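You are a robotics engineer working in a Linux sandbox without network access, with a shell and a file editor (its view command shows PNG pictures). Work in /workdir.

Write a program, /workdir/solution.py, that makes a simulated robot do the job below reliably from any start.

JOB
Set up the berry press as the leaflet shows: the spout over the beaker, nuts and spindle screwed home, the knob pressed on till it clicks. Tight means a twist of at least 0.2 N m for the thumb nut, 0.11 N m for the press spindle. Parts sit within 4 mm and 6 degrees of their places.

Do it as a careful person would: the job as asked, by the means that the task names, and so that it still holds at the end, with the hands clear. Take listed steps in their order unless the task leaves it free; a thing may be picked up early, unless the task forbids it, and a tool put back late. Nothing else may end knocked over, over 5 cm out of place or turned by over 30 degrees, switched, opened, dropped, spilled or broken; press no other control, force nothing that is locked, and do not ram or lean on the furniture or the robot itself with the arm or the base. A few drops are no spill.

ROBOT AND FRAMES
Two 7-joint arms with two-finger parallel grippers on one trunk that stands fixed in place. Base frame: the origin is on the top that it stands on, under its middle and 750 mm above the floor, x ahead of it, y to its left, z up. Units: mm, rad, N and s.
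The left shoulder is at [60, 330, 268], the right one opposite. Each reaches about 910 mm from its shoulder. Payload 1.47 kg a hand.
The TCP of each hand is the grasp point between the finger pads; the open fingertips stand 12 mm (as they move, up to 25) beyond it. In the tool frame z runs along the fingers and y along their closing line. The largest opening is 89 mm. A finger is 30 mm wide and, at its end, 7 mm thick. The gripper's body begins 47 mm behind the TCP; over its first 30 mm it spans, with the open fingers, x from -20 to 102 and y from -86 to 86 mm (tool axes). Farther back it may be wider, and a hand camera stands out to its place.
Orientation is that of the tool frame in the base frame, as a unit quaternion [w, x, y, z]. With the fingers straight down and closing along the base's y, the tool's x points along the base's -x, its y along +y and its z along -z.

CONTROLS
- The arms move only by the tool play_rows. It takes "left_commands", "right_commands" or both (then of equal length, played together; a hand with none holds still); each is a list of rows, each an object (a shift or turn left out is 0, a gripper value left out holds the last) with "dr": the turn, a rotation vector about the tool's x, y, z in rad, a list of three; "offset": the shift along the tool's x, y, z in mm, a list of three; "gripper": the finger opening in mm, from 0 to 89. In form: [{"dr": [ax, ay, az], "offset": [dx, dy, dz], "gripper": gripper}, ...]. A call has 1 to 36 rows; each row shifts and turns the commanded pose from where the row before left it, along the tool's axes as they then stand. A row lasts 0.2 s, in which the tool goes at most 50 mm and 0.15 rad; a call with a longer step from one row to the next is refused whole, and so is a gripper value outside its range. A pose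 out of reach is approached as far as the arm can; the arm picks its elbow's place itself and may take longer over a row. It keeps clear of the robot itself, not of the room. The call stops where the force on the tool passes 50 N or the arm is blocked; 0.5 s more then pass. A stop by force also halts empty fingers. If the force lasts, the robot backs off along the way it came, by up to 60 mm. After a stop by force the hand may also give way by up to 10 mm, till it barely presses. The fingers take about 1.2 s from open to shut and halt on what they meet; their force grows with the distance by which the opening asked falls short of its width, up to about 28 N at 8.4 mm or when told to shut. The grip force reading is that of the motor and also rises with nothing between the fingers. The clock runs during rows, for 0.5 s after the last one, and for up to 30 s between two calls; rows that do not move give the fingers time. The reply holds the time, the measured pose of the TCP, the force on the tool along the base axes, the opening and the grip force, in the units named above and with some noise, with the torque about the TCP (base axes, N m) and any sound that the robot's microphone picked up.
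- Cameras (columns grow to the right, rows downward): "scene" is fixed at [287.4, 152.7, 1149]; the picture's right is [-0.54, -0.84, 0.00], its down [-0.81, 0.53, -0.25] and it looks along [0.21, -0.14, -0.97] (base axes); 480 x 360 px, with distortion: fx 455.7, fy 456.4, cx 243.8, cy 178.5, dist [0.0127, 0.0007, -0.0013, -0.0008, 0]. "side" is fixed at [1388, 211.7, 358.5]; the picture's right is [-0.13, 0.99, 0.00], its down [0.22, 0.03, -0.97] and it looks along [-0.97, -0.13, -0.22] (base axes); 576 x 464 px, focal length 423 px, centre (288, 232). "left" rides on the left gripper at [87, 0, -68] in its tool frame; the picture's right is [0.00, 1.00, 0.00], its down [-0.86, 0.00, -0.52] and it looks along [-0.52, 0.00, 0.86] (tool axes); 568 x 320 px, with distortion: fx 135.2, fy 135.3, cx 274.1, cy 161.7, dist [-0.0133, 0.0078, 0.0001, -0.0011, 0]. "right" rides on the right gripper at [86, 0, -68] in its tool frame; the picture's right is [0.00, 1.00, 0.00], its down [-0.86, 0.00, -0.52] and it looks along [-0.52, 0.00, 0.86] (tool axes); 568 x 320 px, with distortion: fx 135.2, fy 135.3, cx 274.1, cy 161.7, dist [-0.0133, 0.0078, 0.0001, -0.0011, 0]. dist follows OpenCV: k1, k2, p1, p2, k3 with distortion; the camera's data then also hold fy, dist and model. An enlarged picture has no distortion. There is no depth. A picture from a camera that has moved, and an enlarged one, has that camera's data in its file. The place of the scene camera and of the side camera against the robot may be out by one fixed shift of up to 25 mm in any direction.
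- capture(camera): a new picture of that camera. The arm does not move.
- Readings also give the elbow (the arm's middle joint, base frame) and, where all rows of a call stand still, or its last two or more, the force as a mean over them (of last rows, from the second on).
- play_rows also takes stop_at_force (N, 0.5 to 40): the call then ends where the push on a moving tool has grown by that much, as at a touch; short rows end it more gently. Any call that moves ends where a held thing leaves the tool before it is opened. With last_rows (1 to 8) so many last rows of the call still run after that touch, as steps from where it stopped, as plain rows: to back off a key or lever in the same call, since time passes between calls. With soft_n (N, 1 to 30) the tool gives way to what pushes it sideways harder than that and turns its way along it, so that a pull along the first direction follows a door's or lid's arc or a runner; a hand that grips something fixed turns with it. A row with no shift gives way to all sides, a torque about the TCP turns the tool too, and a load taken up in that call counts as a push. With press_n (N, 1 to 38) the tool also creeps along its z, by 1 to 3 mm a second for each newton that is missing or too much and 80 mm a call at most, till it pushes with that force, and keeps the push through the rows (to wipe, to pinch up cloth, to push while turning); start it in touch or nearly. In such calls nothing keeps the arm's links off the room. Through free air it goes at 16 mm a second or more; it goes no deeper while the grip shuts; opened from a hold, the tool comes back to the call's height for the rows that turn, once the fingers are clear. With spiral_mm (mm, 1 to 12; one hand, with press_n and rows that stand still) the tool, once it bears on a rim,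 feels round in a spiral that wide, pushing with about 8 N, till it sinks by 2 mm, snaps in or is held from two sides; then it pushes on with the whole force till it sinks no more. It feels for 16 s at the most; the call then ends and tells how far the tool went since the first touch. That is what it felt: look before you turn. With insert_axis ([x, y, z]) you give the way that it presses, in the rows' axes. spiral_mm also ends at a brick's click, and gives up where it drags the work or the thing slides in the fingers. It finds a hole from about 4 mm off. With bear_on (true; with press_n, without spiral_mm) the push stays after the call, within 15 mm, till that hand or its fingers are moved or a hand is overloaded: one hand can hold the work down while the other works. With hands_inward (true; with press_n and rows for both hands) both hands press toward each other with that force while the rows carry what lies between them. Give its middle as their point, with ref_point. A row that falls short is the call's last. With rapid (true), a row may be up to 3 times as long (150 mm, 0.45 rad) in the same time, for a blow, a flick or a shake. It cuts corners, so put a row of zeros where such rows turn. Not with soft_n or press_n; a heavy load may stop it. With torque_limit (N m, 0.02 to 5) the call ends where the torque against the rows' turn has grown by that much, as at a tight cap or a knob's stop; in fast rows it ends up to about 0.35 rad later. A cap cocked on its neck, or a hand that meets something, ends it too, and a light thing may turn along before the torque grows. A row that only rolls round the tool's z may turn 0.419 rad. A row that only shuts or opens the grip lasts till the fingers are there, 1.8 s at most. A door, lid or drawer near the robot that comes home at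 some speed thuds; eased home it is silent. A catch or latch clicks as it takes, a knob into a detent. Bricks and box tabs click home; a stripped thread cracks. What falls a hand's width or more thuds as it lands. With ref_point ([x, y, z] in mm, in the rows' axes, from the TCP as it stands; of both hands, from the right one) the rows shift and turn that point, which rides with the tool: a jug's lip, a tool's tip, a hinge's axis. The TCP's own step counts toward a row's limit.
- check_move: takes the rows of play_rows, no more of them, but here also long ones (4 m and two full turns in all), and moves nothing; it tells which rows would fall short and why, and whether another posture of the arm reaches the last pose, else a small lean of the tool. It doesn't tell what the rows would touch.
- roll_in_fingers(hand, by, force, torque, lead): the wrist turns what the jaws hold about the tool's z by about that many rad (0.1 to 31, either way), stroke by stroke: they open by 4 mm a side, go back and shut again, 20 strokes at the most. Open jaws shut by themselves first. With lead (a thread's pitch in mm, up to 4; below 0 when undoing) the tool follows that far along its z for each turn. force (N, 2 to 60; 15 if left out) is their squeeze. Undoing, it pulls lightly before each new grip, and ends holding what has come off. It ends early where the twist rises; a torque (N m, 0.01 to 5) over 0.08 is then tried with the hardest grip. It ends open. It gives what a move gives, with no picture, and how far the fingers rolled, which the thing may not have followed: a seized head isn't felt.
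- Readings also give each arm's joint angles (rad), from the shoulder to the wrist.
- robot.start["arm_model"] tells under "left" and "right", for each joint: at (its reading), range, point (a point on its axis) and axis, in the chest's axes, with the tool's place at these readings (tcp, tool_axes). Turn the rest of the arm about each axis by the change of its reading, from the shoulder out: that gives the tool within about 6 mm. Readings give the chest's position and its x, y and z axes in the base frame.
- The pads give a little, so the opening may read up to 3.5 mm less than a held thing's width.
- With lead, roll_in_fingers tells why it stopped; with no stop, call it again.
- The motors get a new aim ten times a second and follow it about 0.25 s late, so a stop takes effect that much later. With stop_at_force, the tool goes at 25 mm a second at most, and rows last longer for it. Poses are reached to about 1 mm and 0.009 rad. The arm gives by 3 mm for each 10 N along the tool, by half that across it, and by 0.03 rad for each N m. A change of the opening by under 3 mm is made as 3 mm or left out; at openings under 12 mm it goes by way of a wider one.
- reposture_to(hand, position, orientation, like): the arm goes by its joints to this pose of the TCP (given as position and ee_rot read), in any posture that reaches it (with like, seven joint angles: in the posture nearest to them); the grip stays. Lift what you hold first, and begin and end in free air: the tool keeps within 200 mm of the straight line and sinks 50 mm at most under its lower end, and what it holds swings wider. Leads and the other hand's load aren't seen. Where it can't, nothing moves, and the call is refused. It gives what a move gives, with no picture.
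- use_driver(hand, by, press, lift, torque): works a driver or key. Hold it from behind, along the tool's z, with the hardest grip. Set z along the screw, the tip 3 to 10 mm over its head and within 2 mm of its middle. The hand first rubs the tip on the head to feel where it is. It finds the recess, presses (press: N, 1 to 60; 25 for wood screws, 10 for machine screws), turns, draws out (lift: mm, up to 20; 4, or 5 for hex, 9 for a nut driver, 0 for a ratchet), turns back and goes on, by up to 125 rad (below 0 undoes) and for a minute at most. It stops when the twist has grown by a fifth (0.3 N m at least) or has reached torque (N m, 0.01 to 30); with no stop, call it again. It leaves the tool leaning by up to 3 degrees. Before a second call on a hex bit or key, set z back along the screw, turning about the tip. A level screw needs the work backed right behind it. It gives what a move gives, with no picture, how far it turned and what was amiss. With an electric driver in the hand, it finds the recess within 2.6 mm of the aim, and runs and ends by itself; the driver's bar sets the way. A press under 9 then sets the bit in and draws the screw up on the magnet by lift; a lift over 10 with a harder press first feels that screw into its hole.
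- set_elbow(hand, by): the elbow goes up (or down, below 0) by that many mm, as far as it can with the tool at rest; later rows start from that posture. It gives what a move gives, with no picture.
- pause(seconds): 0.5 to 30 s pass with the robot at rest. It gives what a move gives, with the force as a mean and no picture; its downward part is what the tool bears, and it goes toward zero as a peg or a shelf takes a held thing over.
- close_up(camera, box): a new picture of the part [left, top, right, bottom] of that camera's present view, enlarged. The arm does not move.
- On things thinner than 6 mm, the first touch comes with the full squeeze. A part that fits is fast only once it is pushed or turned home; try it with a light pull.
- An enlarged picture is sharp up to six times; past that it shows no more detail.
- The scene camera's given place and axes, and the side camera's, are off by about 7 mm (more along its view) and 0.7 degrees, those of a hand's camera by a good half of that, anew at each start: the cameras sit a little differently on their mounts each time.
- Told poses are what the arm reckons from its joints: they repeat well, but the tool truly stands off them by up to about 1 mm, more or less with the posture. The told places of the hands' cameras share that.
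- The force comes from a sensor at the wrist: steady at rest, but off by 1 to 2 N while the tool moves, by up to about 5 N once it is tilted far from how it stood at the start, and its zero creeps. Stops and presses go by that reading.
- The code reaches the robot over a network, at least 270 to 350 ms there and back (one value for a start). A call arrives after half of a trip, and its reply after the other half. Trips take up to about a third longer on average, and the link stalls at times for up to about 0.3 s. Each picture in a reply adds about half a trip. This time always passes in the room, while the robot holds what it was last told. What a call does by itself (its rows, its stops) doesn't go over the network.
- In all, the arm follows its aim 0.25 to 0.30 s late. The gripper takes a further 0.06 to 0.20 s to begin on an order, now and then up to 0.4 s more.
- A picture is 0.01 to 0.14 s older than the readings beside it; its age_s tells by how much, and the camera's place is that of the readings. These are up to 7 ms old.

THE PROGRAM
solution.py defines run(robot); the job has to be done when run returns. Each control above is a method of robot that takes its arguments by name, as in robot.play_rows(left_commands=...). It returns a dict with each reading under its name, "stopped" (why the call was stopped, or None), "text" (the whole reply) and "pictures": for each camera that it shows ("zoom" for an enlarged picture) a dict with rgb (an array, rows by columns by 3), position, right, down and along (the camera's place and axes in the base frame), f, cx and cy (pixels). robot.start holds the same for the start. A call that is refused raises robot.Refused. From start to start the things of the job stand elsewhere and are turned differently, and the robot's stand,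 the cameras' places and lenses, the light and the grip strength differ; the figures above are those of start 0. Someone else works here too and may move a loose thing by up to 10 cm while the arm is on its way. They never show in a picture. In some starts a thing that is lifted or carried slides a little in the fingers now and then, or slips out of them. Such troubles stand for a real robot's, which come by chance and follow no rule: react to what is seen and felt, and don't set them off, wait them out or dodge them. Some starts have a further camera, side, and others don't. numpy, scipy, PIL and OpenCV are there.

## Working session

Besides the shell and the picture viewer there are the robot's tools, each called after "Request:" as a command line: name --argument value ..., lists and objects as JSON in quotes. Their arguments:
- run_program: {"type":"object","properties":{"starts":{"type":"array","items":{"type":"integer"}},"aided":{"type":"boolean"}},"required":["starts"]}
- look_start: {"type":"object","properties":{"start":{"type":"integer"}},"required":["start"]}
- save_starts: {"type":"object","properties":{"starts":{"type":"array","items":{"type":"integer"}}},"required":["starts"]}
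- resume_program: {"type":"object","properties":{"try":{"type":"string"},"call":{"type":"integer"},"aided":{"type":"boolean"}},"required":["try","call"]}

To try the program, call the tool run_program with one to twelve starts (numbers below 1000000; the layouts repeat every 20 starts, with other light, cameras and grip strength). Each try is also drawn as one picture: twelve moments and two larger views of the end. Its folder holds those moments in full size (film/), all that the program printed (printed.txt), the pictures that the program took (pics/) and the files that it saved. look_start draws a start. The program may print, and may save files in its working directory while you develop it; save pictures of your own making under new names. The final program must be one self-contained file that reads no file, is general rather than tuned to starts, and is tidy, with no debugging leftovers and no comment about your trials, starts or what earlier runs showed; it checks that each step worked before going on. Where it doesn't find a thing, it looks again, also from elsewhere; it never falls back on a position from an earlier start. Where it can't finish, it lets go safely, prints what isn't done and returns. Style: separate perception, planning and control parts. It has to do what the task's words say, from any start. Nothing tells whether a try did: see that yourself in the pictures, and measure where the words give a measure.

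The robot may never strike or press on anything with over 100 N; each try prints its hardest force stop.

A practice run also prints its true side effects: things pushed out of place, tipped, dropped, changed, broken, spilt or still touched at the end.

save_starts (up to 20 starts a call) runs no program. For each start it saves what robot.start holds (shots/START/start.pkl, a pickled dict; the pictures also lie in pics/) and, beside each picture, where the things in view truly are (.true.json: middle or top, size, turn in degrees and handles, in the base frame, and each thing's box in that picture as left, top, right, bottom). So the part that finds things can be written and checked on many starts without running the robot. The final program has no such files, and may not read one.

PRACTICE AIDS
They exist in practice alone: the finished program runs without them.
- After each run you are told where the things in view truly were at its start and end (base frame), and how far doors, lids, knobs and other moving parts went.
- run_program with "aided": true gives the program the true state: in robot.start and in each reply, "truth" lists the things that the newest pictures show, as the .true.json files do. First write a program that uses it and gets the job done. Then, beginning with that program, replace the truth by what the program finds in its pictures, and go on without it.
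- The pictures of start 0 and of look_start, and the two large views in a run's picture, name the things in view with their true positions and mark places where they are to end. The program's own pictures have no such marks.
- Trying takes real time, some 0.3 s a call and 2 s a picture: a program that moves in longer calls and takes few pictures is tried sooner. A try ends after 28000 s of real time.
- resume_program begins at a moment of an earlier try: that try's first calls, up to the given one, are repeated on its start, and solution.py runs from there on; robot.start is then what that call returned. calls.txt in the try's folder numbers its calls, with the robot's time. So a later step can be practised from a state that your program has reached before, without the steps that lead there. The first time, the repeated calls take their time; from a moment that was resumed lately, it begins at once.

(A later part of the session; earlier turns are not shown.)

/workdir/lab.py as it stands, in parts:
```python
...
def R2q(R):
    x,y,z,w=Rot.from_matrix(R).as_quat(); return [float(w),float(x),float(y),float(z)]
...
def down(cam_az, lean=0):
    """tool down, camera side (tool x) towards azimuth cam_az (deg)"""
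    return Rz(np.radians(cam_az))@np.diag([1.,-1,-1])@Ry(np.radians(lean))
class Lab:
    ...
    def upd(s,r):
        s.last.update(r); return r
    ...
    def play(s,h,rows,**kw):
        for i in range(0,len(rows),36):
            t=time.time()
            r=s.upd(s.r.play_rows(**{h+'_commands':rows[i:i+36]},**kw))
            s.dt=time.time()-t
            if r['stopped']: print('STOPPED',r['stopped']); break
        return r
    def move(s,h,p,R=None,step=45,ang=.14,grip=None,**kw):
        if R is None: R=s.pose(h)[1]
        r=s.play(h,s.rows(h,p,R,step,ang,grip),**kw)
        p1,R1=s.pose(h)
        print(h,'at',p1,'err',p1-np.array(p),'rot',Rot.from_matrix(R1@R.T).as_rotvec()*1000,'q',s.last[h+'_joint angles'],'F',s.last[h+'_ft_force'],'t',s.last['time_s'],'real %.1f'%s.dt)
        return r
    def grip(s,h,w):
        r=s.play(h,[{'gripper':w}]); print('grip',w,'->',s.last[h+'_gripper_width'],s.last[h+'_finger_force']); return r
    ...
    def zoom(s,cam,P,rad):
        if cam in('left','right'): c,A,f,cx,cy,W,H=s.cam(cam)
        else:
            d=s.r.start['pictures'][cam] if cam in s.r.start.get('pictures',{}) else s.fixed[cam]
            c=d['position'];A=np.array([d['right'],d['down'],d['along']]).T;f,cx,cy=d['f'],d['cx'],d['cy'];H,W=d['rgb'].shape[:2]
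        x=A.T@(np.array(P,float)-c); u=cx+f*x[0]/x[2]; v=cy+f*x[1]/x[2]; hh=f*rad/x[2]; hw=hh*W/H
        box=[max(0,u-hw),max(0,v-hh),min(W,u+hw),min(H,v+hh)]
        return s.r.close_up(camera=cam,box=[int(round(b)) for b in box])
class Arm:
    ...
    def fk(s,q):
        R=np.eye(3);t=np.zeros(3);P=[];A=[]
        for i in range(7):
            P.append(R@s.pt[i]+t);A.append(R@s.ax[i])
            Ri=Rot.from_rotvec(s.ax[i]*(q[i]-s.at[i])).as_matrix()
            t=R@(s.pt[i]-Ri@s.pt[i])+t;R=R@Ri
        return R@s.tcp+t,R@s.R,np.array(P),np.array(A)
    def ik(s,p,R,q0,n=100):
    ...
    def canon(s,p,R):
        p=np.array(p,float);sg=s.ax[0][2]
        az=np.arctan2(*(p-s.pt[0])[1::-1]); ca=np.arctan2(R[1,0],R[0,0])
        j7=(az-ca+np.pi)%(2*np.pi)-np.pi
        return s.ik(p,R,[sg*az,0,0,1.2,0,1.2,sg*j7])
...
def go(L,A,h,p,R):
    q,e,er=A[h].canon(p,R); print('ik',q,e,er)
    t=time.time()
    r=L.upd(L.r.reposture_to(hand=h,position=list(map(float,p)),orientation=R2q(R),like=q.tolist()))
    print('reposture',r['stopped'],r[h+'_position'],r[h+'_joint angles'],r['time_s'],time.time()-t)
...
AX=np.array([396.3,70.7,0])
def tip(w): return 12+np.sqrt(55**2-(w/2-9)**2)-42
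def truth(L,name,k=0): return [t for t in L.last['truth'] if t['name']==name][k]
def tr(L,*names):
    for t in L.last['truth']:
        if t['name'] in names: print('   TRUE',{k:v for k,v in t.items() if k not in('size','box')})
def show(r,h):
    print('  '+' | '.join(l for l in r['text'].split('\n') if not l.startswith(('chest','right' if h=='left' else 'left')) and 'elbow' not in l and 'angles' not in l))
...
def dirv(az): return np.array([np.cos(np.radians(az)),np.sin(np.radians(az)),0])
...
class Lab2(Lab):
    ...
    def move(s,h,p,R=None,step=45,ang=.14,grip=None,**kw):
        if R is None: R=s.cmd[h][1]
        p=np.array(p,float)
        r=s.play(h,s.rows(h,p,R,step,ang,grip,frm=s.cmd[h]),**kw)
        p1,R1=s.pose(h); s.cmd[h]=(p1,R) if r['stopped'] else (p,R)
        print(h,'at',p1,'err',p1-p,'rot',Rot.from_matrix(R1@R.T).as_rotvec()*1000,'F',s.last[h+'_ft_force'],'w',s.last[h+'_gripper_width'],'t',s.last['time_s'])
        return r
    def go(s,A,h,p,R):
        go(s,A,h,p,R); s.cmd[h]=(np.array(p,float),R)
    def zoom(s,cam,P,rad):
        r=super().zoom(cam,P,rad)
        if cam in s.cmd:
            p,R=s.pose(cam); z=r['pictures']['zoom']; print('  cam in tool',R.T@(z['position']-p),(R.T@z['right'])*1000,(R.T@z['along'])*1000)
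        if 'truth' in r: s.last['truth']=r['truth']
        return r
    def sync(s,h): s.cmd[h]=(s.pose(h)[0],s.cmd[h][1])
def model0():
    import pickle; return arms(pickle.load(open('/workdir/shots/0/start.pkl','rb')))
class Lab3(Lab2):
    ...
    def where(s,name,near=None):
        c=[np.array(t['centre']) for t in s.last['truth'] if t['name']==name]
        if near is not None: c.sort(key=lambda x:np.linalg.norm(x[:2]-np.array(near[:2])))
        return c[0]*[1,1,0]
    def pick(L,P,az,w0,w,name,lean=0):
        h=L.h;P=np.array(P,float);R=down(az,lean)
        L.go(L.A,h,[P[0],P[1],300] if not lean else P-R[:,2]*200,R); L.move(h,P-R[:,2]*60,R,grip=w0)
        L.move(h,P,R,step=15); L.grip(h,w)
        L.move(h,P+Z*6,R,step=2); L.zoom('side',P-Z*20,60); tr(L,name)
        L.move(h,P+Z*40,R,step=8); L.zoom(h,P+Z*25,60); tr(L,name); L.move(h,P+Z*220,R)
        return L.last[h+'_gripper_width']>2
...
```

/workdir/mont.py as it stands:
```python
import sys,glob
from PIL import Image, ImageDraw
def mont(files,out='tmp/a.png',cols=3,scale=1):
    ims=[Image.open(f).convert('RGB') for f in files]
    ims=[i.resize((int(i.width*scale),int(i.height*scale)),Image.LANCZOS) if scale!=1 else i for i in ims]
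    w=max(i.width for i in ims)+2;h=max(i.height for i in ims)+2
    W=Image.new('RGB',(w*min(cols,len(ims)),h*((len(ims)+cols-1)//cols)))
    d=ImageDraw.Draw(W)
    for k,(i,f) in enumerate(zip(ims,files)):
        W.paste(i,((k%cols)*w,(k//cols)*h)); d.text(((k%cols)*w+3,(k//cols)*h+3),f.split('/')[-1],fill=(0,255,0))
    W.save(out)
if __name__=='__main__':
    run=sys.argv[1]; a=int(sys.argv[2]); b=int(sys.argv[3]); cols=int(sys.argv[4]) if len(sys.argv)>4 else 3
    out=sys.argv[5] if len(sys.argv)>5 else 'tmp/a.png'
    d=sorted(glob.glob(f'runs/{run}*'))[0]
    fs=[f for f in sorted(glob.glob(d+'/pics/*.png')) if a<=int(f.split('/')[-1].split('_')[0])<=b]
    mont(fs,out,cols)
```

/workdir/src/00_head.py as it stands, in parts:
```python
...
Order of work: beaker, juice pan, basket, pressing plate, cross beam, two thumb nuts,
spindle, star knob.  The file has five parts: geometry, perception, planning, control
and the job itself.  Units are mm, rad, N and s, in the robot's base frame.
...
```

View /workdir/tmp/a.png

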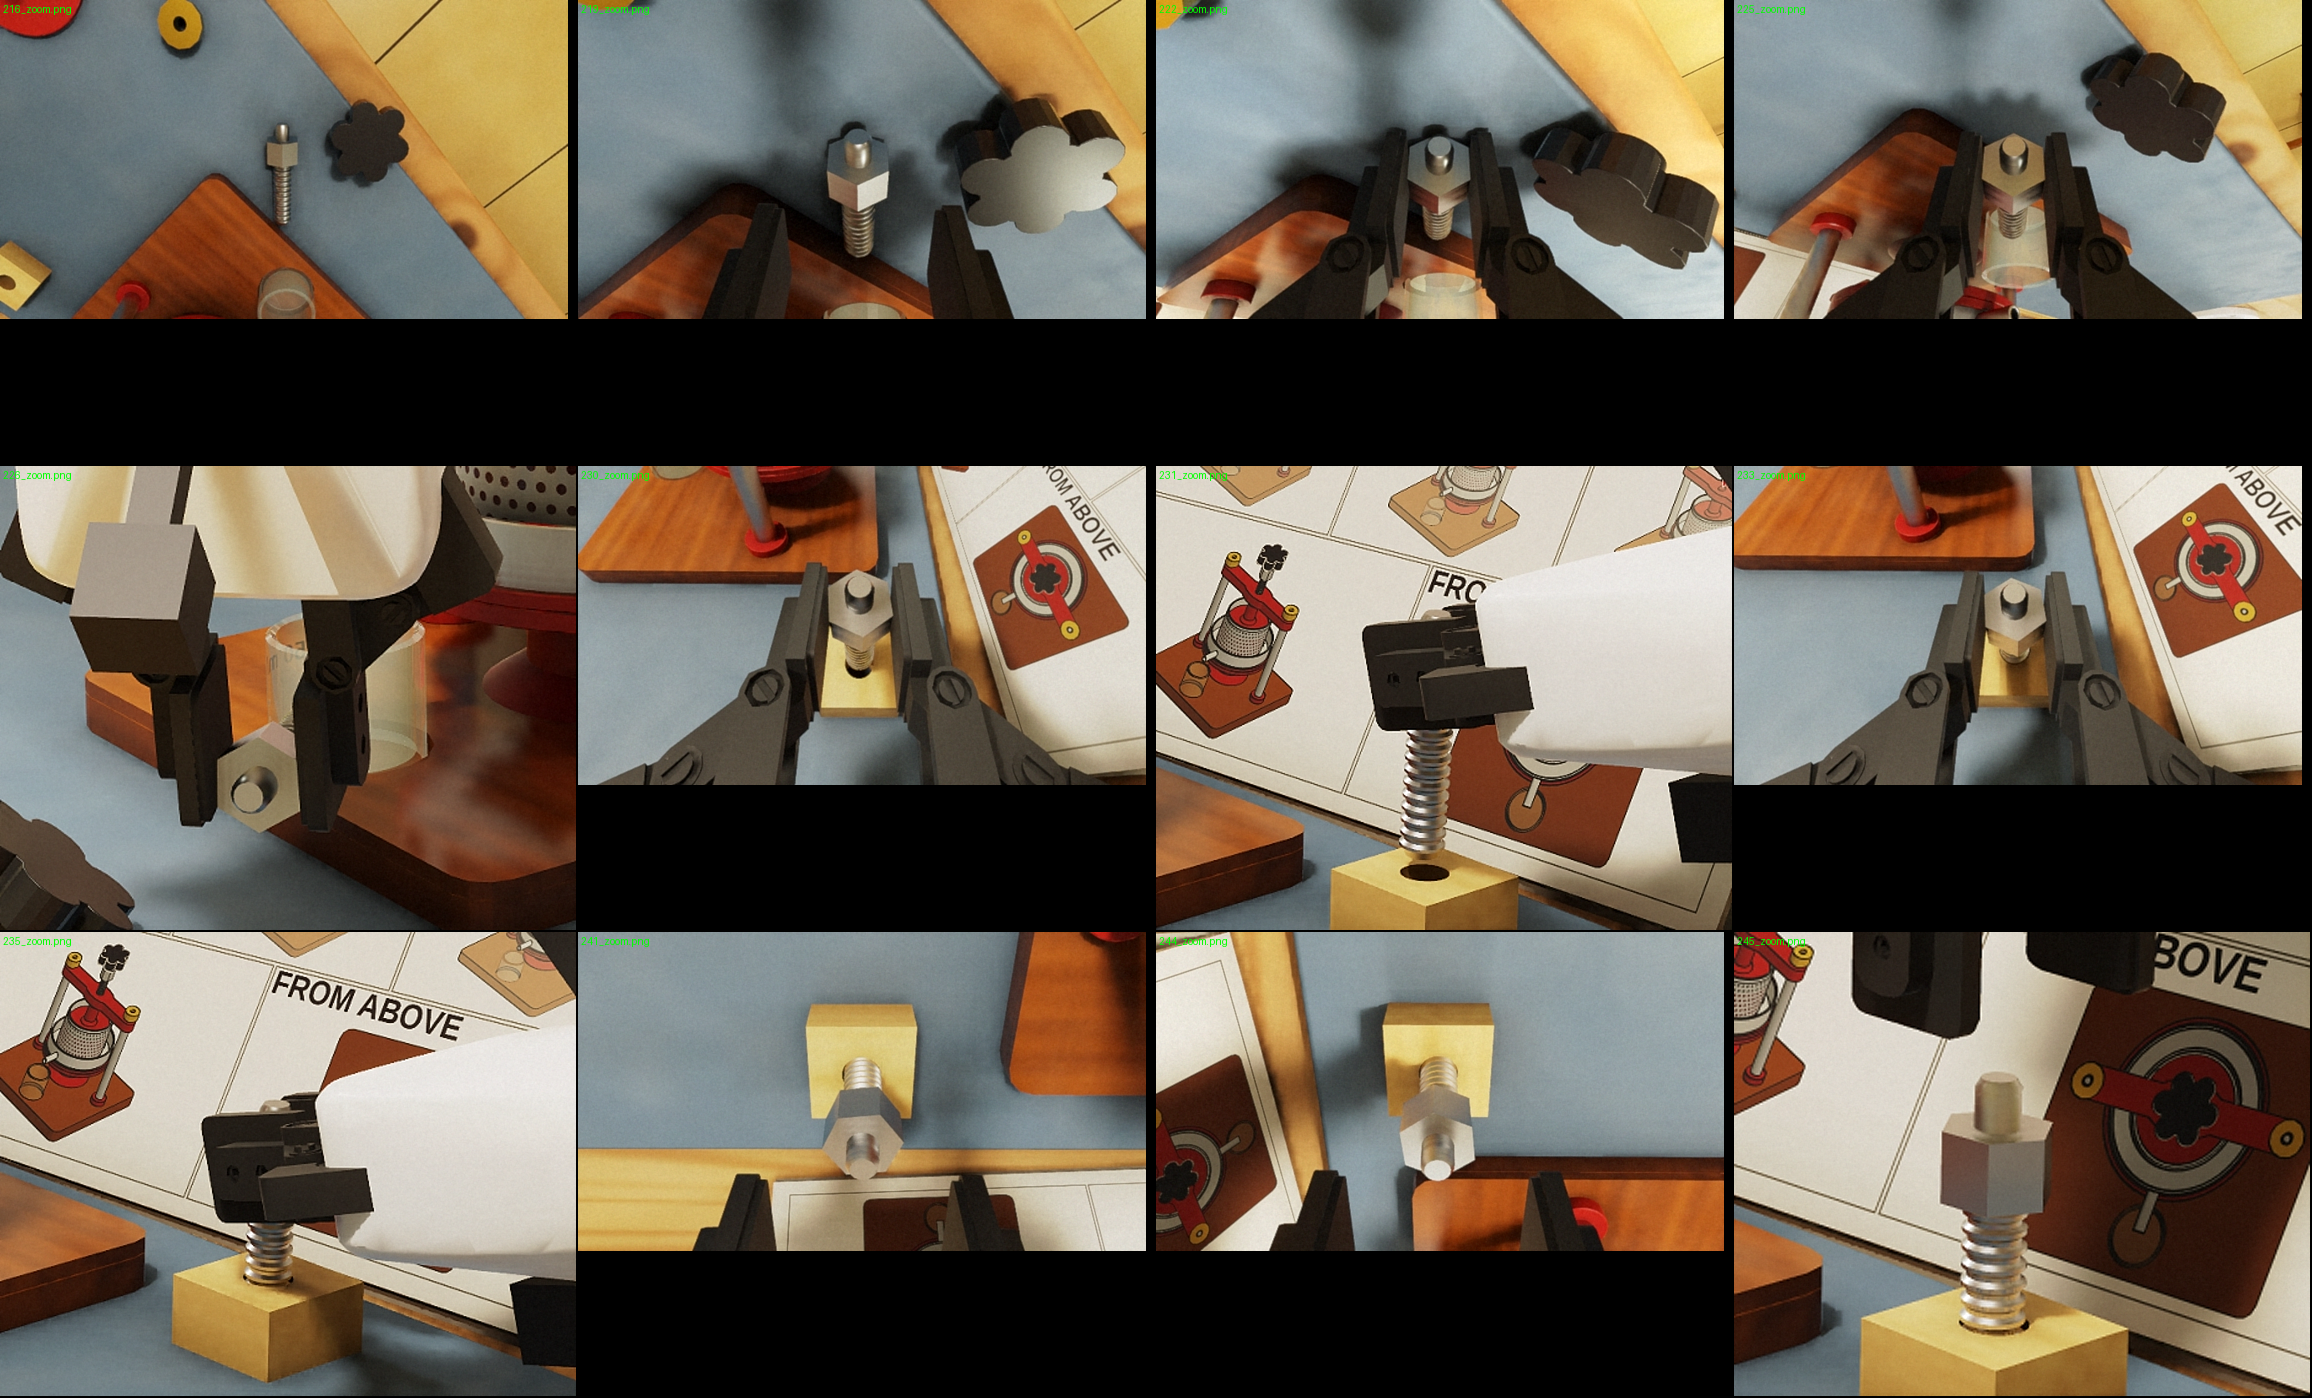

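```bash
cd /workdir; cat > solution.py <<'EOF'
import os,sys,time
sys.path.insert(0,'/workdir')
from lab import *
def run(robot):
    L=Lab3(robot);A=L.A;h='left';name='press spindle'
    al=10;g=7.3
    for i in range(2):
        L.go(A,h,[570,8,300],down(1));L.zoom(h,[570,8,20],120); c=L.where(name); yaw=truth(L,name)['yaw']-90
        H=c+dirv(yaw)*19.4+Z*23.4; R=down(yaw,-al); P=H-R[:,2]*(tip(22)-g)
        L.move(h,P-R[:,2]*40,R,grip=32); L.move(h,P,R,step=10); L.grip(h,0); tr(L,name,'star knob')
        L.move(h,P+Z*40,R,step=8)
        L.move(h,P+Z*260,R)
        if L.last['left_gripper_width']>5: break
    B=AX+U*170+VV*65; be=84.5-al
    R=down(225,be); P=B-R[:,2]*(tip(22)-g)
    q,e,er=A[h].ik(P+Z*280,R,[-0.12,0.6,0,1.5,0.58,1.87,-2.72]); print(q,e,er)
    t=time.time();r=L.upd(robot.reposture_to(hand=h,position=list(P+Z*280),orientation=R2q(R),like=q.tolist())); L.cmd[h]=(P+Z*280,R)
    L.move(h,P+Z*(34+8+58),R); L.zoom(h,B+Z*70,70); tr(L,name)
    show(L.move(h,P+Z*(8+58),R,step=3,stop_at_force=5),h); tr(L,name)
    L.grip(h,44); tr(L,name); L.move(h,L.cmd[h][0]-R[:,2]*30,R,step=10); L.move(h,L.cmd[h][0]+Z*200,R); tr(L,name)
    R=down(-45); off=48+tip(22)
    L.go(A,h,B+Z*280,R); L.move(h,B+Z*140,R); L.move(h,B+Z*(12+off),R,step=15); L.grip(h,0); L.zoom(h,B+Z*60,50); tr(L,name)
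    L.move(h,B+Z*(50+off),R,step=8); L.move(h,B+Z*330,R); tr(L,name)
    L.go(A,h,AX+Z*330,R); L.move(h,AX+Z*(176+6+off),R); L.zoom(h,AX+Z*205,60); L.zoom('side',AX+Z*205,60); tr(L,name)
    show(L.move(h,AX+Z*(176-15+off),R,step=2,stop_at_force=4),h); L.zoom('side',AX+Z*205,60); tr(L,name)
    show(L.play(h,[{}]*3,press_n=5),h); tr(L,name); L.sync(h)
    # own strokes
    for k in range(2):
        t=time.time()
        show(L.play(h,[{'dr':[0,0,.4]}]*6,press_n=3,torque_limit=0.1),h); tr(L,name)
        L.grip(h,34); L.play(h,[{'dr':[0,0,-.4]}]*6); L.grip(h,0); print(time.time()-t)
    L.zoom('side',AX+Z*205,60);
    for k in range(3):
        t=time.time()
        r=L.upd(robot.roll_in_fingers(hand=h,by=25,lead=3,force=15,torque=0.2)); show(r,h); print(r['left_joint angles'],time.time()-t); L.zoom('side',AX+Z*195,60); tr(L,name)
        if r['fingers rolled']<24: break
    L.sync(h); L.move(h,AX+Z*300,R); L.zoom(h,AX+Z*200,60); tr(L,name)
    name='star knob'
    for k in range(2):
        L.zoom(h,[590,-52,20],200);c=L.where(name); y=truth(L,name)['yaw']
        if L.pick([c[0],c[1],12+11+tip(48)],y,70,0,name): break
    L.go(A,h,AX+Z*330,R); L.zoom(h,AX+Z*200,60); top=truth(L,'press spindle')['foot_top_z'][1]; off=11+tip(48)
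    L.move(h,AX+Z*(top+6+off),R); L.zoom(h,AX+Z*(top+10),60); L.zoom('side',AX+Z*(top+10),60); tr(L,name)
    show(L.move(h,AX+Z*(top-14+off),R,step=2,stop_at_force=4),h); L.zoom('side',AX+Z*top,60); tr(L,name)
    for f in (8,16,24,32,38):
        show(L.play(h,[{}]*5,press_n=f),h); tr(L,name)
    L.zoom('side',AX+Z*top,60)
    L.sync(h); show(L.move(h,L.cmd[h][0]+Z*3,R,step=1,stop_at_force=4),h); tr(L,name)
    L.grip(h,70); L.move(h,AX+Z*330,R); L.zoom('side',AX+Z*top,60); L.zoom(h,AX+Z*top,60);tr(L,name)
EOF
```

```text
(no output)
```

Request:
resume_program --try "009_start0" --call 177 --aided true

```text
start 0: the program ran to its end; ended at 434 s after 69 calls; force stops 0; side effects: none; picture: runs/013_start0/film.png
truly, at the start (base frame, mm): juice beaker middle [366.0, -248.0, 32.0], turned -33.0 degrees; juice pan middle [245.0, -53.0, 24.0], turned -135.0 degrees; currant basket middle [479.0, -131.0, 42.0], turned -125.0 degrees; pressing plate middle [686.0, 177.0, 30.0], turned -23.0 degrees; cross beam middle [549.0, 286.0, 19.0], turned 126.0 degrees; thumb nut middle [602.0, 98.0, 20.0], turned 153.0 degrees; thumb nut middle [701.0, 295.0, 20.0], turned 25.0 degrees; press spindle middle [561.0, 8.0, 22.0], turned 91.0 degrees; star knob middle [590.0, -52.0, 25.0], turned -42.0 degrees; nutcracker lever middle [190.0, 723.0, 218.0], turned to 95.0 degrees (shut 95.0, open 0.0); spinner lid middle [503.0, 649.0, 156.0], turned to -0.0 degrees (shut 0.0, open 100.0); spinner basket middle [499.0, 654.0, 80.0], turned to -0.0 degrees (shut 0.0, open 360.0); salad spinner middle [500.0, 667.0, 79.0], turned 45.0 degrees; nutcracker middle [269.0, 828.0, 41.0], turned 143.0 degrees; walnut middle [90.0, 674.0, 20.0], turned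 46.0 degrees; walnut middle [62.0, 650.0, 20.0], turned 47.0 degrees
truly, at the end (base frame, mm): juice beaker middle [464.0, 3.0, 44.0], turned -32.0 degrees; juice pan middle [407.0, 59.0, 84.0], turned 46.0 degrees; currant basket middle [398.0, 70.0, 106.0], turned -124.0 degrees; pressing plate middle [690.0, 175.0, 30.0], turned -15.0 degrees; cross beam middle [396.0, 71.0, 169.0], turned -135.0 degrees; thumb nut middle [658.0, 75.0, 20.0], turned 142.0 degrees; thumb nut middle [701.0, 295.0, 20.0], turned 25.0 degrees; press spindle middle [396.0, 71.0, 194.0], turned 70.0 degrees; star knob middle [396.0, 71.0, 235.0], turned -45.0 degrees; press stand middle [414.0, 53.0, 101.0], turned 45.0 degrees; press work board middle [435.0, 32.0, 17.0], turned 45.0 degrees; press leaflet middle [236.0, 233.0, 133.0], turned 48.0 degrees
truly, parts that move: nutcracker lever turns from 95 (shut) to 0 (open) degrees: 95 at the start, 95 to 95 on the way, 95 at the end; spinner lid turns from 0 (shut) to 100 (open) degrees: -0 at the start, -0 to -0 on the way, -0 at the end; spinner basket turns from 0 (shut) to 360 (open) degrees: -0 at the start, -0 to -0 on the way, -0 at the end
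, 1.3, 13.73] | left_ft_torque: [0.31, 0.08, 0.0] | left_gripper_width: 51.9 | left_finger_force: 26.7 | left joints allow a turn about the tool's z of: [2.967, -3.142]
   TRUE {'name': 'star knob', 'centre': [398.0, 70.0, 236.0], 'yaw': -45.0, 'tilt': 1, 'foot_top_z': [222.0, 249.0]}
  time_s: 424.5 | left_position: [399.6, 68.3, 256.6] | left_ee_rot: [0.004, 0.924, -0.382, 0.009] | left_ft_force: [-1.9, 1.6, 23.0] | left_mean force: [-2.48, 1.57, 21.33] | left_ft_torque: [0.14, 0.06, 0.0] | left_gripper_width: 51.9 | left_finger_force: 27.2 | left joints allow a turn about the tool's z of: [2.967, -3.142] | heard: snap
   TRUE {'name': 'star knob', 'centre': [399.0, 68.0, 235.0], 'yaw': -45.0, 'tilt': 4, 'foot_top_z': [220.0, 250.0]}
  time_s: 426.3 | left_position: [401.5, 66.6, 255.8] | left_ee_rot: [0.005, 0.924, -0.382, 0.015] | left_ft_force: [-2.7, 0.3, 31.4] | left_mean force: [-2.33, 0.34, 29.03] | left_ft_torque: [0.12, 0.03, 0.02] | left_gripper_width: 51.9 | left_finger_force: 27.5 | left joints allow a turn about the tool's z of: [2.967, -3.142]
   TRUE {'name': 'star knob', 'centre': [401.0, 66.0, 235.0], 'yaw': -45.0, 'tilt': 6, 'foot_top_z': [220.0, 251.0]}
  time_s: 428.1 | left_position: [401.6, 66.2, 247.8] | left_ee_rot: [0.006, 0.924, -0.382, 0.017] | left_ft_force: [-1.2, -0.4, 30.4] | left_mean force: [-1.25, -0.41, 31.23] | left_ft_torque: [0.03, -0.05, 0.01] | left_gripper_width: 51.6 | left_finger_force: 26.9 | left joints allow a turn about the tool's z of: [2.967, -3.142]
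   TRUE {'name': 'star knob', 'centre': [401.0, 66.0, 235.0], 'yaw': -45.0, 'tilt': 6, 'foot_top_z': [220.0, 251.0]}
left at [401.2  66.5 246.9] err [-0.4  0.3 -3.9] rot [-23.33 -24.97   1.36] F [0.2, -1.6, 25.0] w 51.6 t 430.0
  time_s: 430.0 | left_position: [401.2, 66.5, 246.9] | left_ee_rot: [0.006, 0.924, -0.382, 0.016] | left_ft_force: [0.2, -1.6, 25.0] | left_ft_torque: [-0.02, -0.15, 0.01] | left_gripper_width: 51.6 | left_finger_force: 26.7 | left joints allow a turn about the tool's z of: [2.967, -3.142]
   TRUE {'name': 'star knob', 'centre': [401.0, 67.0, 235.0], 'yaw': -45.0, 'tilt': 6, 'foot_top_z': [220.0, 251.0]}
grip 70 -> 69.9 0.1
left at [390.9  75.2 308.2] err [ -5.4   4.5 -21.8] rot [ 1.08 -2.61  1.36] F [-0.5, -0.9, 0.5] w 69.9 t 433.1
  cam in tool [ 87.12   0.01 -67.81] [  -0.37 1000.      2.39] [-520.15   -2.22  854.05]
   TRUE {'name': 'star knob', 'centre': [396.0, 71.0, 235.0], 'yaw': -45.0, 'tilt': 0, 'foot_top_z': [222.0, 248.0]}
```

```bash
cd /workdir; grep -v "^ik\|cam in tool\|701.0, 295" runs/013_start0/printed.txt | sed 's/left_//g; s/left joints allow a turn about the tool.s z of/roll/' | cut -c1-480 | tail -n +20; python3 mont.py 013 0 999 4
```

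```text
   TRUE {'name': 'press spindle', 'centre': [470.0, 236.0, 51.0], 'yaw': -44.0, 'tilt': 0, 'foot_top_z': [12.0, 89.0]}
reposture None [470.1, 236.5, 279.0] [0.222, -0.19, 0.002, 2.098, 0.003, 1.236, -0.564] 296.4 2.9699113368988037
left at [470.7 236.4 139.7] err [ 0.15 -0.47 -0.3 ] rot [0.   0.   1.36] F [-0.6, -0.2, 0.6] w 43.5 t 298.2
left at [470.3 237.   85.3] err [-0.25  0.13  0.34] rot [0.   0.   1.36] F [-0.4, -0.3, 0.6] w 43.5 t 300.6
grip 0 -> 21.6 28.3
   TRUE {'name': 'press spindle', 'centre': [470.0, 237.0, 51.0], 'yaw': -44.0, 'tilt': 1, 'foot_top_z': [12.0, 89.0]}
left at [470.2 236.8 123. ] err [-0.35 -0.07  0.04] rot [0.   0.   1.36] F [-0.6, -0.2, -1.1] w 21.6 t 304.5
left at [470.3 237.2 330.3] err [-0.25  0.33  0.3 ] rot [0.   0.   1.36] F [-0.1, 0.2, -0.3] w 21.6 t 306.3
   TRUE {'name': 'press spindle', 'centre': [470.0, 237.0, 296.0], 'yaw': -45.0, 'tilt': 1, 'foot_top_z': [257.0, 334.0]}
reposture None [396.2, 69.9, 330.4] [0.644, -0.183, 0.012, 1.944, 0.002, 1.382, -0.129] 307.9 2.8715779781341553
left at [396.6  70.4 255.3] err [ 0.3  -0.3   0.34] rot [-0.77 -1.85  1.36] F [-0.4, -0.4, 0.0] w 21.6 t 309.1
   TRUE {'name': 'press spindle', 'centre': [396.0, 71.0, 220.0], 'yaw': -45.0, 'tilt': 1, 'foot_top_z': [182.0, 259.0]}
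STOPPED stopped in row 9 (left hand): the force on the tool changed by as much as was asked; the commanded pose now lies on the row's line, as far along as the tool got
left at [396.7  70.4 243.6] err [ 0.4  -0.3   9.64] rot [ 2.17 -5.23  1.36] F [-0.3, -0.6, 0.9] w 21.6 t 312.6
  time_s: 312.6 | position: [396.7, 70.4, 243.6] | ee_rot: [-0.002, 0.924, -0.382, 0.002] | ft_force: [-0.3, -0.6, 0.9] | ft_torque: [0.16, -0.13, 0.01] | gripper_width: 21.6 | finger_force: 28.0 | roll: [2.967, -3.142] | stopped in row 9 (left hand): the force on the tool changed by as much as was asked; the commanded pose now lies on the row's line, as far along as the tool got
   TRUE {'name': 'press spindle', 'centre': [397.0, 70.0, 209.0], 'yaw': -45.0, 'tilt': 0, 'foot_top_z': [170.0, 247.0]}
  time_s: 314.4 | position: [396.8, 70.4, 243.6] | ee_rot: [-0.002, 0.924, -0.382, 0.001] | ft_force: [-1.5, 0.2, 4.5] | mean force: [-1.14, -0.01, 3.39] | ft_torque: [0.2, -0.05, 0.01] | gripper_width: 21.6 | finger_force: 28.3 | roll: [2.967, -3.142]
   TRUE {'name': 'press spindle', 'centre': [397.0, 70.0, 209.0], 'yaw': -45.0, 'tilt': 0, 'foot_top_z': [170.0, 247.0]}
  time_s: 316.6 | position: [396.6, 70.8, 242.1] | ee_rot: [-0.002, 0.023, 1.0, -0.002] | ft_force: [-0.5, 0.4, 0.9] | ft_torque: [0.02, -0.04, -0.01] | gripper_width: 21.6 | finger_force: 28.1 | roll: [0.524, -5.585]
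   TRUE {'name': 'press spindle', 'centre': [397.0, 71.0, 207.0], 'yaw': 178.0, 'tilt': 0, 'foot_top_z': [169.0, 246.0]}
grip 34 -> 33.9 0.0
grip 0 -> 24.3 28.1
11.536460876464844
  time_s: 324.0 | position: [396.3, 70.8, 240.3] | ee_rot: [-0.001, 0.022, 1.0, -0.001] | ft_force: [0.0, -0.4, 1.0] | ft_torque: [0.06, -0.03, -0.01] | gripper_width: 24.3 | finger_force: 27.8 | roll: [0.524, -5.585]
   TRUE {'name': 'press spindle', 'centre': [397.0, 71.0, 206.0], 'yaw': 40.0, 'tilt': 0, 'foot_top_z': [167.0, 244.0]}
grip 34 -> 34.5 0.0
grip 0 -> 24.9 27.9
13.7969388961792
  time_s: 392.9 | position: [395.7, 71.8, 228.9] | ee_rot: [0.006, 0.13, 0.992, 0.003] | ft_force: [-0.4, -0.4, 0.3] | mean force: [-0.43, -0.52, 0.31] | ft_torque: [0.08, -0.05, 0.0] | gripper_width: 36.9 | finger_force: 0.1 | fingers rolled: 18.326 | strokes: 7
[0.553, -0.155, 0.101, 2.21, 0.005, 1.08, -2.751] 121.68893074989319
   TRUE {'name': 'press spindle', 'centre': [396.0, 72.0, 194.0], 'yaw': 70.0, 'tilt': 0, 'foot_top_z': [156.0, 233.0]}
left at [394.2  72.5 300.4] err [-2.1  1.8  0.4] rot [   18.12     1.29 -2616.76] F [-0.4, -0.2, 0.1] w 36.9 t 394.6
   TRUE {'name': 'press spindle', 'centre': [396.0, 72.0, 194.0], 'yaw': 70.0, 'tilt': 0, 'foot_top_z': [156.0, 233.0]}
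reposture None [590.2, -51.5, 300.2] [0.653, 0.78, -0.075, 0.703, 0.056, 1.66, -0.127] 399.4 4.09470534324646
left at [590.1 -51.6 106.1] err [0.1  0.4  0.18] rot [-1.15  2.58  0.99] F [-0.6, -0.6, 0.4] w 69.9 t 401.4
left at [590.5 -52.   46.6] err [0.5  0.   0.68] rot [-3.02  3.3   0.99] F [-0.3, -0.6, 0.6] w 69.9 t 403.0
grip 0 -> 51.9 27.1
left at [590.1 -51.7  52.2] err [0.1  0.3  0.28] rot [-3.02  3.3   0.99] F [-0.5, -0.6, 0.3] w 51.9 t 406.6
   TRUE {'name': 'star knob', 'centre': [590.0, -52.0, 31.0], 'yaw': -42.0, 'tilt': 0, 'foot_top_z': [18.0, 44.0]}
left at [590.2 -52.1  86.3] err [ 0.2  -0.1   0.38] rot [-3.02  3.3   0.99] F [-0.4, -0.5, -0.4] w 51.9 t 408.9
   TRUE {'name': 'star knob', 'centre': [590.0, -52.0, 65.0], 'yaw': -42.0, 'tilt': 0, 'foot_top_z': [51.0, 78.0]}
left at [589.7 -51.6 266.5] err [-0.3   0.4   0.58] rot [-3.02  3.3   0.99] F [-0.3, -0.3, 0.9] w 51.9 t 411.1
reposture None [395.9, 71.3, 330.2] [0.585, -0.188, 0.063, 1.95, 0.014, 1.379, -0.138] 413.3 2.80279541015625
left at [396.6  70.5 272.7] err [ 0.3  -0.2  -0.22] rot [-2.61 -1.08  1.36] F [-0.6, -0.3, 0.1] w 51.9 t 414.9
   TRUE {'name': 'star knob', 'centre': [396.0, 71.0, 252.0], 'yaw': -45.0, 'tilt': 0, 'foot_top_z': [239.0, 265.0]}
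STOPPED stopped in row 10 (left hand): the force on the tool changed by as much as was asked; the commanded pose now lies on the row's line, as far along as the tool got
left at [396.4  71.3 257.6] err [0.1  0.6  4.68] rot [-1.85  0.77  1.36] F [-0.6, -0.3, 1.0] w 51.9 t 418.6
  time_s: 418.6 | position: [396.4, 71.3, 257.6] | ee_rot: [0.001, 0.924, -0.382, 0.0] | ft_force: [-0.6, -0.3, 1.0] | ft_torque: [0.14, -0.07, 0.01] | gripper_width: 51.9 | finger_force: 27.4 | roll: [2.967, -3.142] | stopped in row 10 (left hand): the force on the tool changed by as much as was asked; the commanded pose now lies on the row's line, as far along as the tool got
   TRUE {'name': 'star knob', 'centre': [396.0, 71.0, 236.0], 'yaw': -45.0, 'tilt': 0, 'foot_top_z': [223.0, 249.0]}
  time_s: 420.9 | position: [397.1, 70.6, 257.5] | ee_rot: [0.001, 0.924, -0.382, 0.0] | ft_force: [-2.5, 1.1, 7.6] | mean force: [-2.31, 0.89, 6.93] | ft_torque: [0.25, 0.06, 0.01] | gripper_width: 51.9 | finger_force: 27.5 | roll: [2.967, -3.142]
   TRUE {'name': 'star knob', 'centre': [397.0, 71.0, 236.0], 'yaw': -45.0, 'tilt': 0, 'foot_top_z': [223.0, 249.0]}
  time_s: 422.7 | position: [398.0, 69.7, 257.4] | ee_rot: [0.002, 0.924, -0.382, 0.004] | ft_force: [-2.9, 1.2, 15.8] | mean force: [-2.98, 1.3, 13.73] | ft_torque: [0.31, 0.08, 0.0] | gripper_width: 51.9 | finger_force: 26.7 | roll: [2.967, -3.142]
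   TRUE {'name': 'star knob', 'centre': [398.0, 70.0, 236.0], 'yaw': -45.0, 'tilt': 1, 'foot_top_z': [222.0, 249.0]}
  time_s: 424.5 | position: [399.6, 68.3, 256.6] | ee_rot: [0.004, 0.924, -0.382, 0.009] | ft_force: [-1.9, 1.6, 23.0] | mean force: [-2.48, 1.57, 21.33] | ft_torque: [0.14, 0.06, 0.0] | gripper_width: 51.9 | finger_force: 27.2 | roll: [2.967, -3.142] | heard: snap
   TRUE {'name': 'star knob', 'centre': [399.0, 68.0, 235.0], 'yaw': -45.0, 'tilt': 4, 'foot_top_z': [220.0, 250.0]}
  time_s: 426.3 | position: [401.5, 66.6, 255.8] | ee_rot: [0.005, 0.924, -0.382, 0.015] | ft_force: [-2.7, 0.3, 31.4] | mean force: [-2.33, 0.34, 29.03] | ft_torque: [0.12, 0.03, 0.02] | gripper_width: 51.9 | finger_force: 27.5 | roll: [2.967, -3.142]
   TRUE {'name': 'star knob', 'centre': [401.0, 66.0, 235.0], 'yaw': -45.0, 'tilt': 6, 'foot_top_z': [220.0, 251.0]}
  time_s: 428.1 | position: [401.6, 66.2, 247.8] | ee_rot: [0.006, 0.924, -0.382, 0.017] | ft_force: [-1.2, -0.4, 30.4] | mean force: [-1.25, -0.41, 31.23] | ft_torque: [0.03, -0.05, 0.01] | gripper_width: 51.6 | finger_force: 26.9 | roll: [2.967, -3.142]
   TRUE {'name': 'star knob', 'centre': [401.0, 66.0, 235.0], 'yaw': -45.0, 'tilt': 6, 'foot_top_z': [220.0, 251.0]}
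left at [401.2  66.5 246.9] err [-0.4  0.3 -3.9] rot [-23.33 -24.97   1.36] F [0.2, -1.6, 25.0] w 51.6 t 430.0
  time_s: 430.0 | position: [401.2, 66.5, 246.9] | ee_rot: [0.006, 0.924, -0.382, 0.016] | ft_force: [0.2, -1.6, 25.0] | ft_torque: [-0.02, -0.15, 0.01] | gripper_width: 51.6 | finger_force: 26.7 | roll: [2.967, -3.142]
   TRUE {'name': 'star knob', 'centre': [401.0, 67.0, 235.0], 'yaw': -45.0, 'tilt': 6, 'foot_top_z': [220.0, 251.0]}
grip 70 -> 69.9 0.1
left at [390.9  75.2 308.2] err [ -5.4   4.5 -21.8] rot [ 1.08 -2.61  1.36] F [-0.5, -0.9, 0.5] w 69.9 t 433.1
   TRUE {'name': 'star knob', 'centre': [396.0, 71.0, 235.0], 'yaw': -45.0, 'tilt': 0, 'foot_top_z': [222.0, 248.0]}
```

```bash
cd /workdir; cat > t3.py <<'EOF'
from lab import *
import json,glob
for s in (0,8,12):
  seen={}
  for f in glob.glob(f'shots/{s}/pics/*.true.json'):
    for t in json.load(open(f))['things']:
        if t['name'].startswith('press ') and 'spindle' not in t['name']: seen[t['name']]={k:v for k,v in t.items() if k!='box'}
  for t in seen.values(): print(s,t)
A=model0();a=A['left']
def rep(name,P,R):
    q,e,er=a.canon(P,R); p,_,J,_=a.fk(q)
    out=[]
    for vv in (270,285,300):
        E=AX+VV*vv+Z*265+np.linspace(-210,210,200)[:,None]*U
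        S=J[1]+np.linspace(0,1,100)[:,None]*(J[2]-J[1]); 
        out.append(np.linalg.norm(E[:,None]-S[None],axis=2).min())
    print(name,q,round(e,1),np.round(out),J[3].round())
rep('basket no',[449,-101,77],down(-135))
rep('plate no',[686,177,53],down(-45))
rep('nut no',[658,75,42],down(-45))
rep('nut up no',[658,75,300],down(-45))
rep('spindle',[583.5,7.6,41],down(1,-10))
rep('spindle up',[583.5,7.6,301],down(1,-10))
rep('spindle pre',[618,9,237],down(1,-10))
rep('knob',[590,-52,46],down(-42))
rep('knob up',[590,-52,300],down(-42))
for l in (0,10,20,30): rep('far plate',[805,197,53],down(-10,l))
EOF
python3 t3.py; ls runs/012_start0/film; python3 -c "
from mont import mont; import glob
mont(sorted(glob.glob('runs/012_start0/film/*.png'))[:6],cols=3)"
```

```text
8 {'name': 'press leaflet', 'centre': [250.0, 267.0, 133.0], 'size': [420.0, 193.0, 265.0], 'yaw': 47.0, 'tilt': 0, 'foot_top_z': [0.0, 265.0]}
8 {'name': 'press stand', 'centre': [449.0, 88.0, 101.0], 'size': [224.0, 204.0, 177.0], 'yaw': 45.0, 'tilt': 0, 'foot_top_z': [12.0, 189.0]}
8 {'name': 'press work board', 'centre': [470.0, 67.0, 17.0], 'size': [840.0, 350.0, 34.0], 'yaw': 45.0, 'tilt': 0, 'foot_top_z': [0.0, 34.0]}
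12 {'name': 'press leaflet', 'centre': [226.0, 242.0, 133.0], 'size': [420.0, 193.0, 265.0], 'yaw': 46.0, 'tilt': 0, 'foot_top_z': [0.0, 265.0]}
12 {'name': 'press stand', 'centre': [414.0, 53.0, 101.0], 'size': [224.0, 204.0, 177.0], 'yaw': 45.0, 'tilt': 0, 'foot_top_z': [12.0, 189.0]}
12 {'name': 'press work board', 'centre': [435.0, 32.0, 17.0], 'size': [840.0, 350.0, 34.0], 'yaw': 45.0, 'tilt': 0, 'foot_top_z': [0.0, 34.0]}
basket no [ 0.84  0.54 -0.    1.75 -0.    0.85 -1.52] 0.0 [131. 118. 105.] [191. 184. 492.]
plate no [ 0.24  0.79 -0.    1.4  -0.    0.95 -0.55] 0.0 [116. 105.  94.] [298. 272. 437.]
nut no [ 0.4   0.83 -0.    1.37 -0.    0.94 -0.38] 0.0 [108.  98.  87.] [291. 231. 427.]
nut up no [ 0.4   0.74 -0.    0.76 -0.    1.63 -0.38] 0.0 [117. 105.  94.] [278. 237. 448.]
spindle [0.52 0.83 0.   1.35 0.1  1.11 0.49] 0.0 [107.  96.  86.] [278. 205. 428.]
spindle up [0.51 0.79 0.   0.65 0.09 1.85 0.55] 0.0 [110.  99.  89.] [274. 209. 436.]
spindle pre [0.49 0.93 0.   0.6  0.09 1.76 0.52] 0.0 [95. 86. 77.] [295. 205. 401.]
knob [ 0.62  0.83 -0.    1.35 -0.    0.96 -0.11] 0.0 [104.  94.  84.] [265. 183. 426.]
knob up [ 0.62  0.78 -0.    0.71 -0.    1.66 -0.11] 0.0 [111. 100.  89.] [257. 188. 441.]
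far plate [ 0.18  1.55  0.    0.03 -0.    1.56  0.  ] 32.0 [7. 7. 7.] [350. 278. 223.]
far plate [ 0.18  1.18 -0.    0.75 -0.    1.04  0.  ] 0.0 [70. 63. 57.] [347. 279. 330.]
far plate [ 0.18  0.99 -0.    1.18 -0.    0.63  0.  ] 0.0 [97. 88. 78.] [329. 282. 386.]
far plate [ 0.18  0.91 -0.    1.41 -0.    0.3   0.01] 0.0 [106.  95.  85.] [320. 284. 405.]
00_261s.png
01_261s.png
02_274s.png
03_274s.png
04_274s.png
05_289s.png
06_289s.png
07_305s.png
08_305s.png
09_305s.png
10_305s.png
11_305s.png
```

View /workdir/tmp/a.png

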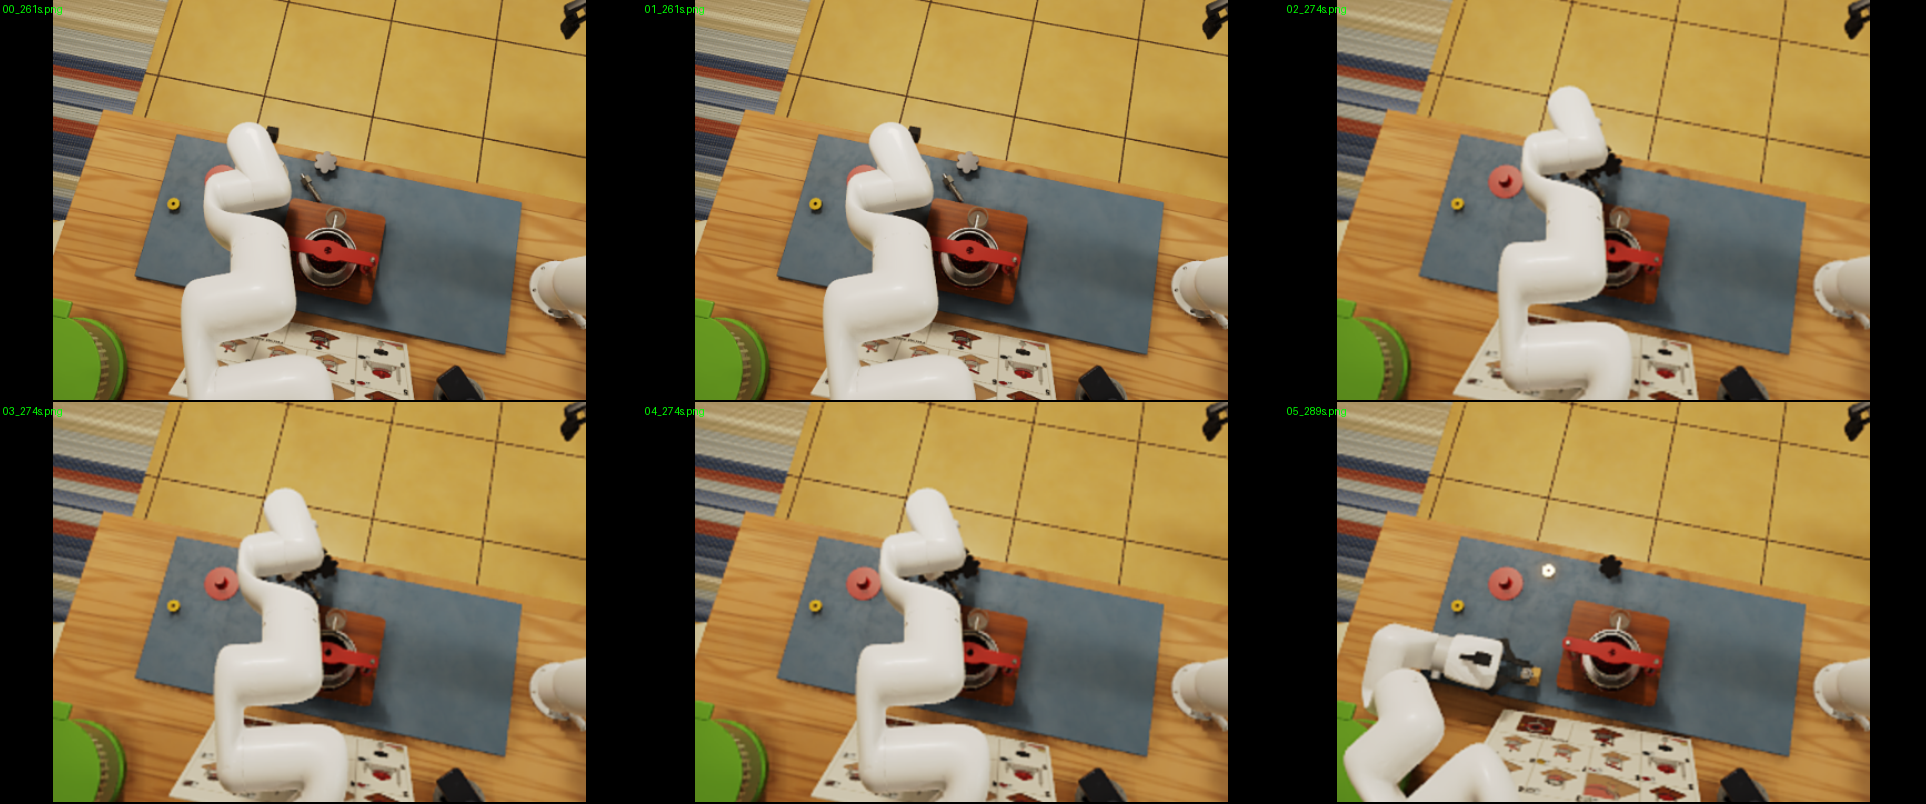

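View /workdir/start0/pics/000_side.png

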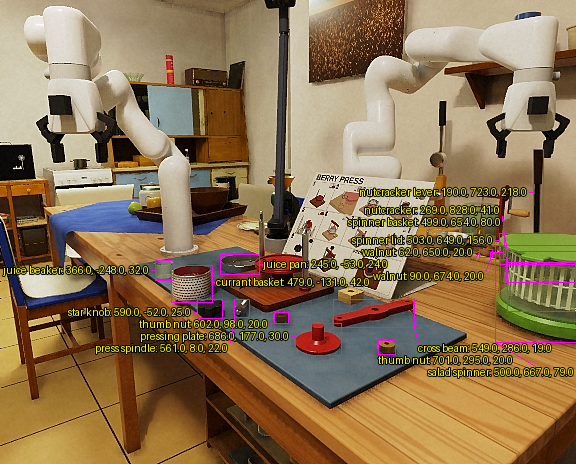

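```bash
cd /workdir; cat > solution.py <<'EOF'
import os,sys,time,pickle
sys.path.insert(0,'/workdir')
from lab import *
def run(robot):
    L=Lab3(robot);A=L.A;h='left'
    S=np.array([170,270,300.])
    L.go(A,'right',[330,-150,330],down(110,35))
    log=[]
    for P,az in (([560,-30,200],-36),([640,200,200],-12),([420,-180,200],-55)):
        L.go(A,h,[P[0],P[1],300],down(az)); L.go(A,h,P,down(az))
        for cam in ('side','scene','right'):
            if cam=='right':
                r=robot.close_up(camera='right',box=[130,0,420,160])
            else: r=L.zoom(cam,S,230)
            log.append((dict(L.last),r['pictures']['zoom']))
        tr(L,'press leaflet')
    pickle.dump(log,open('log.pkl','wb'))
EOF
```

```text
(no output)
```

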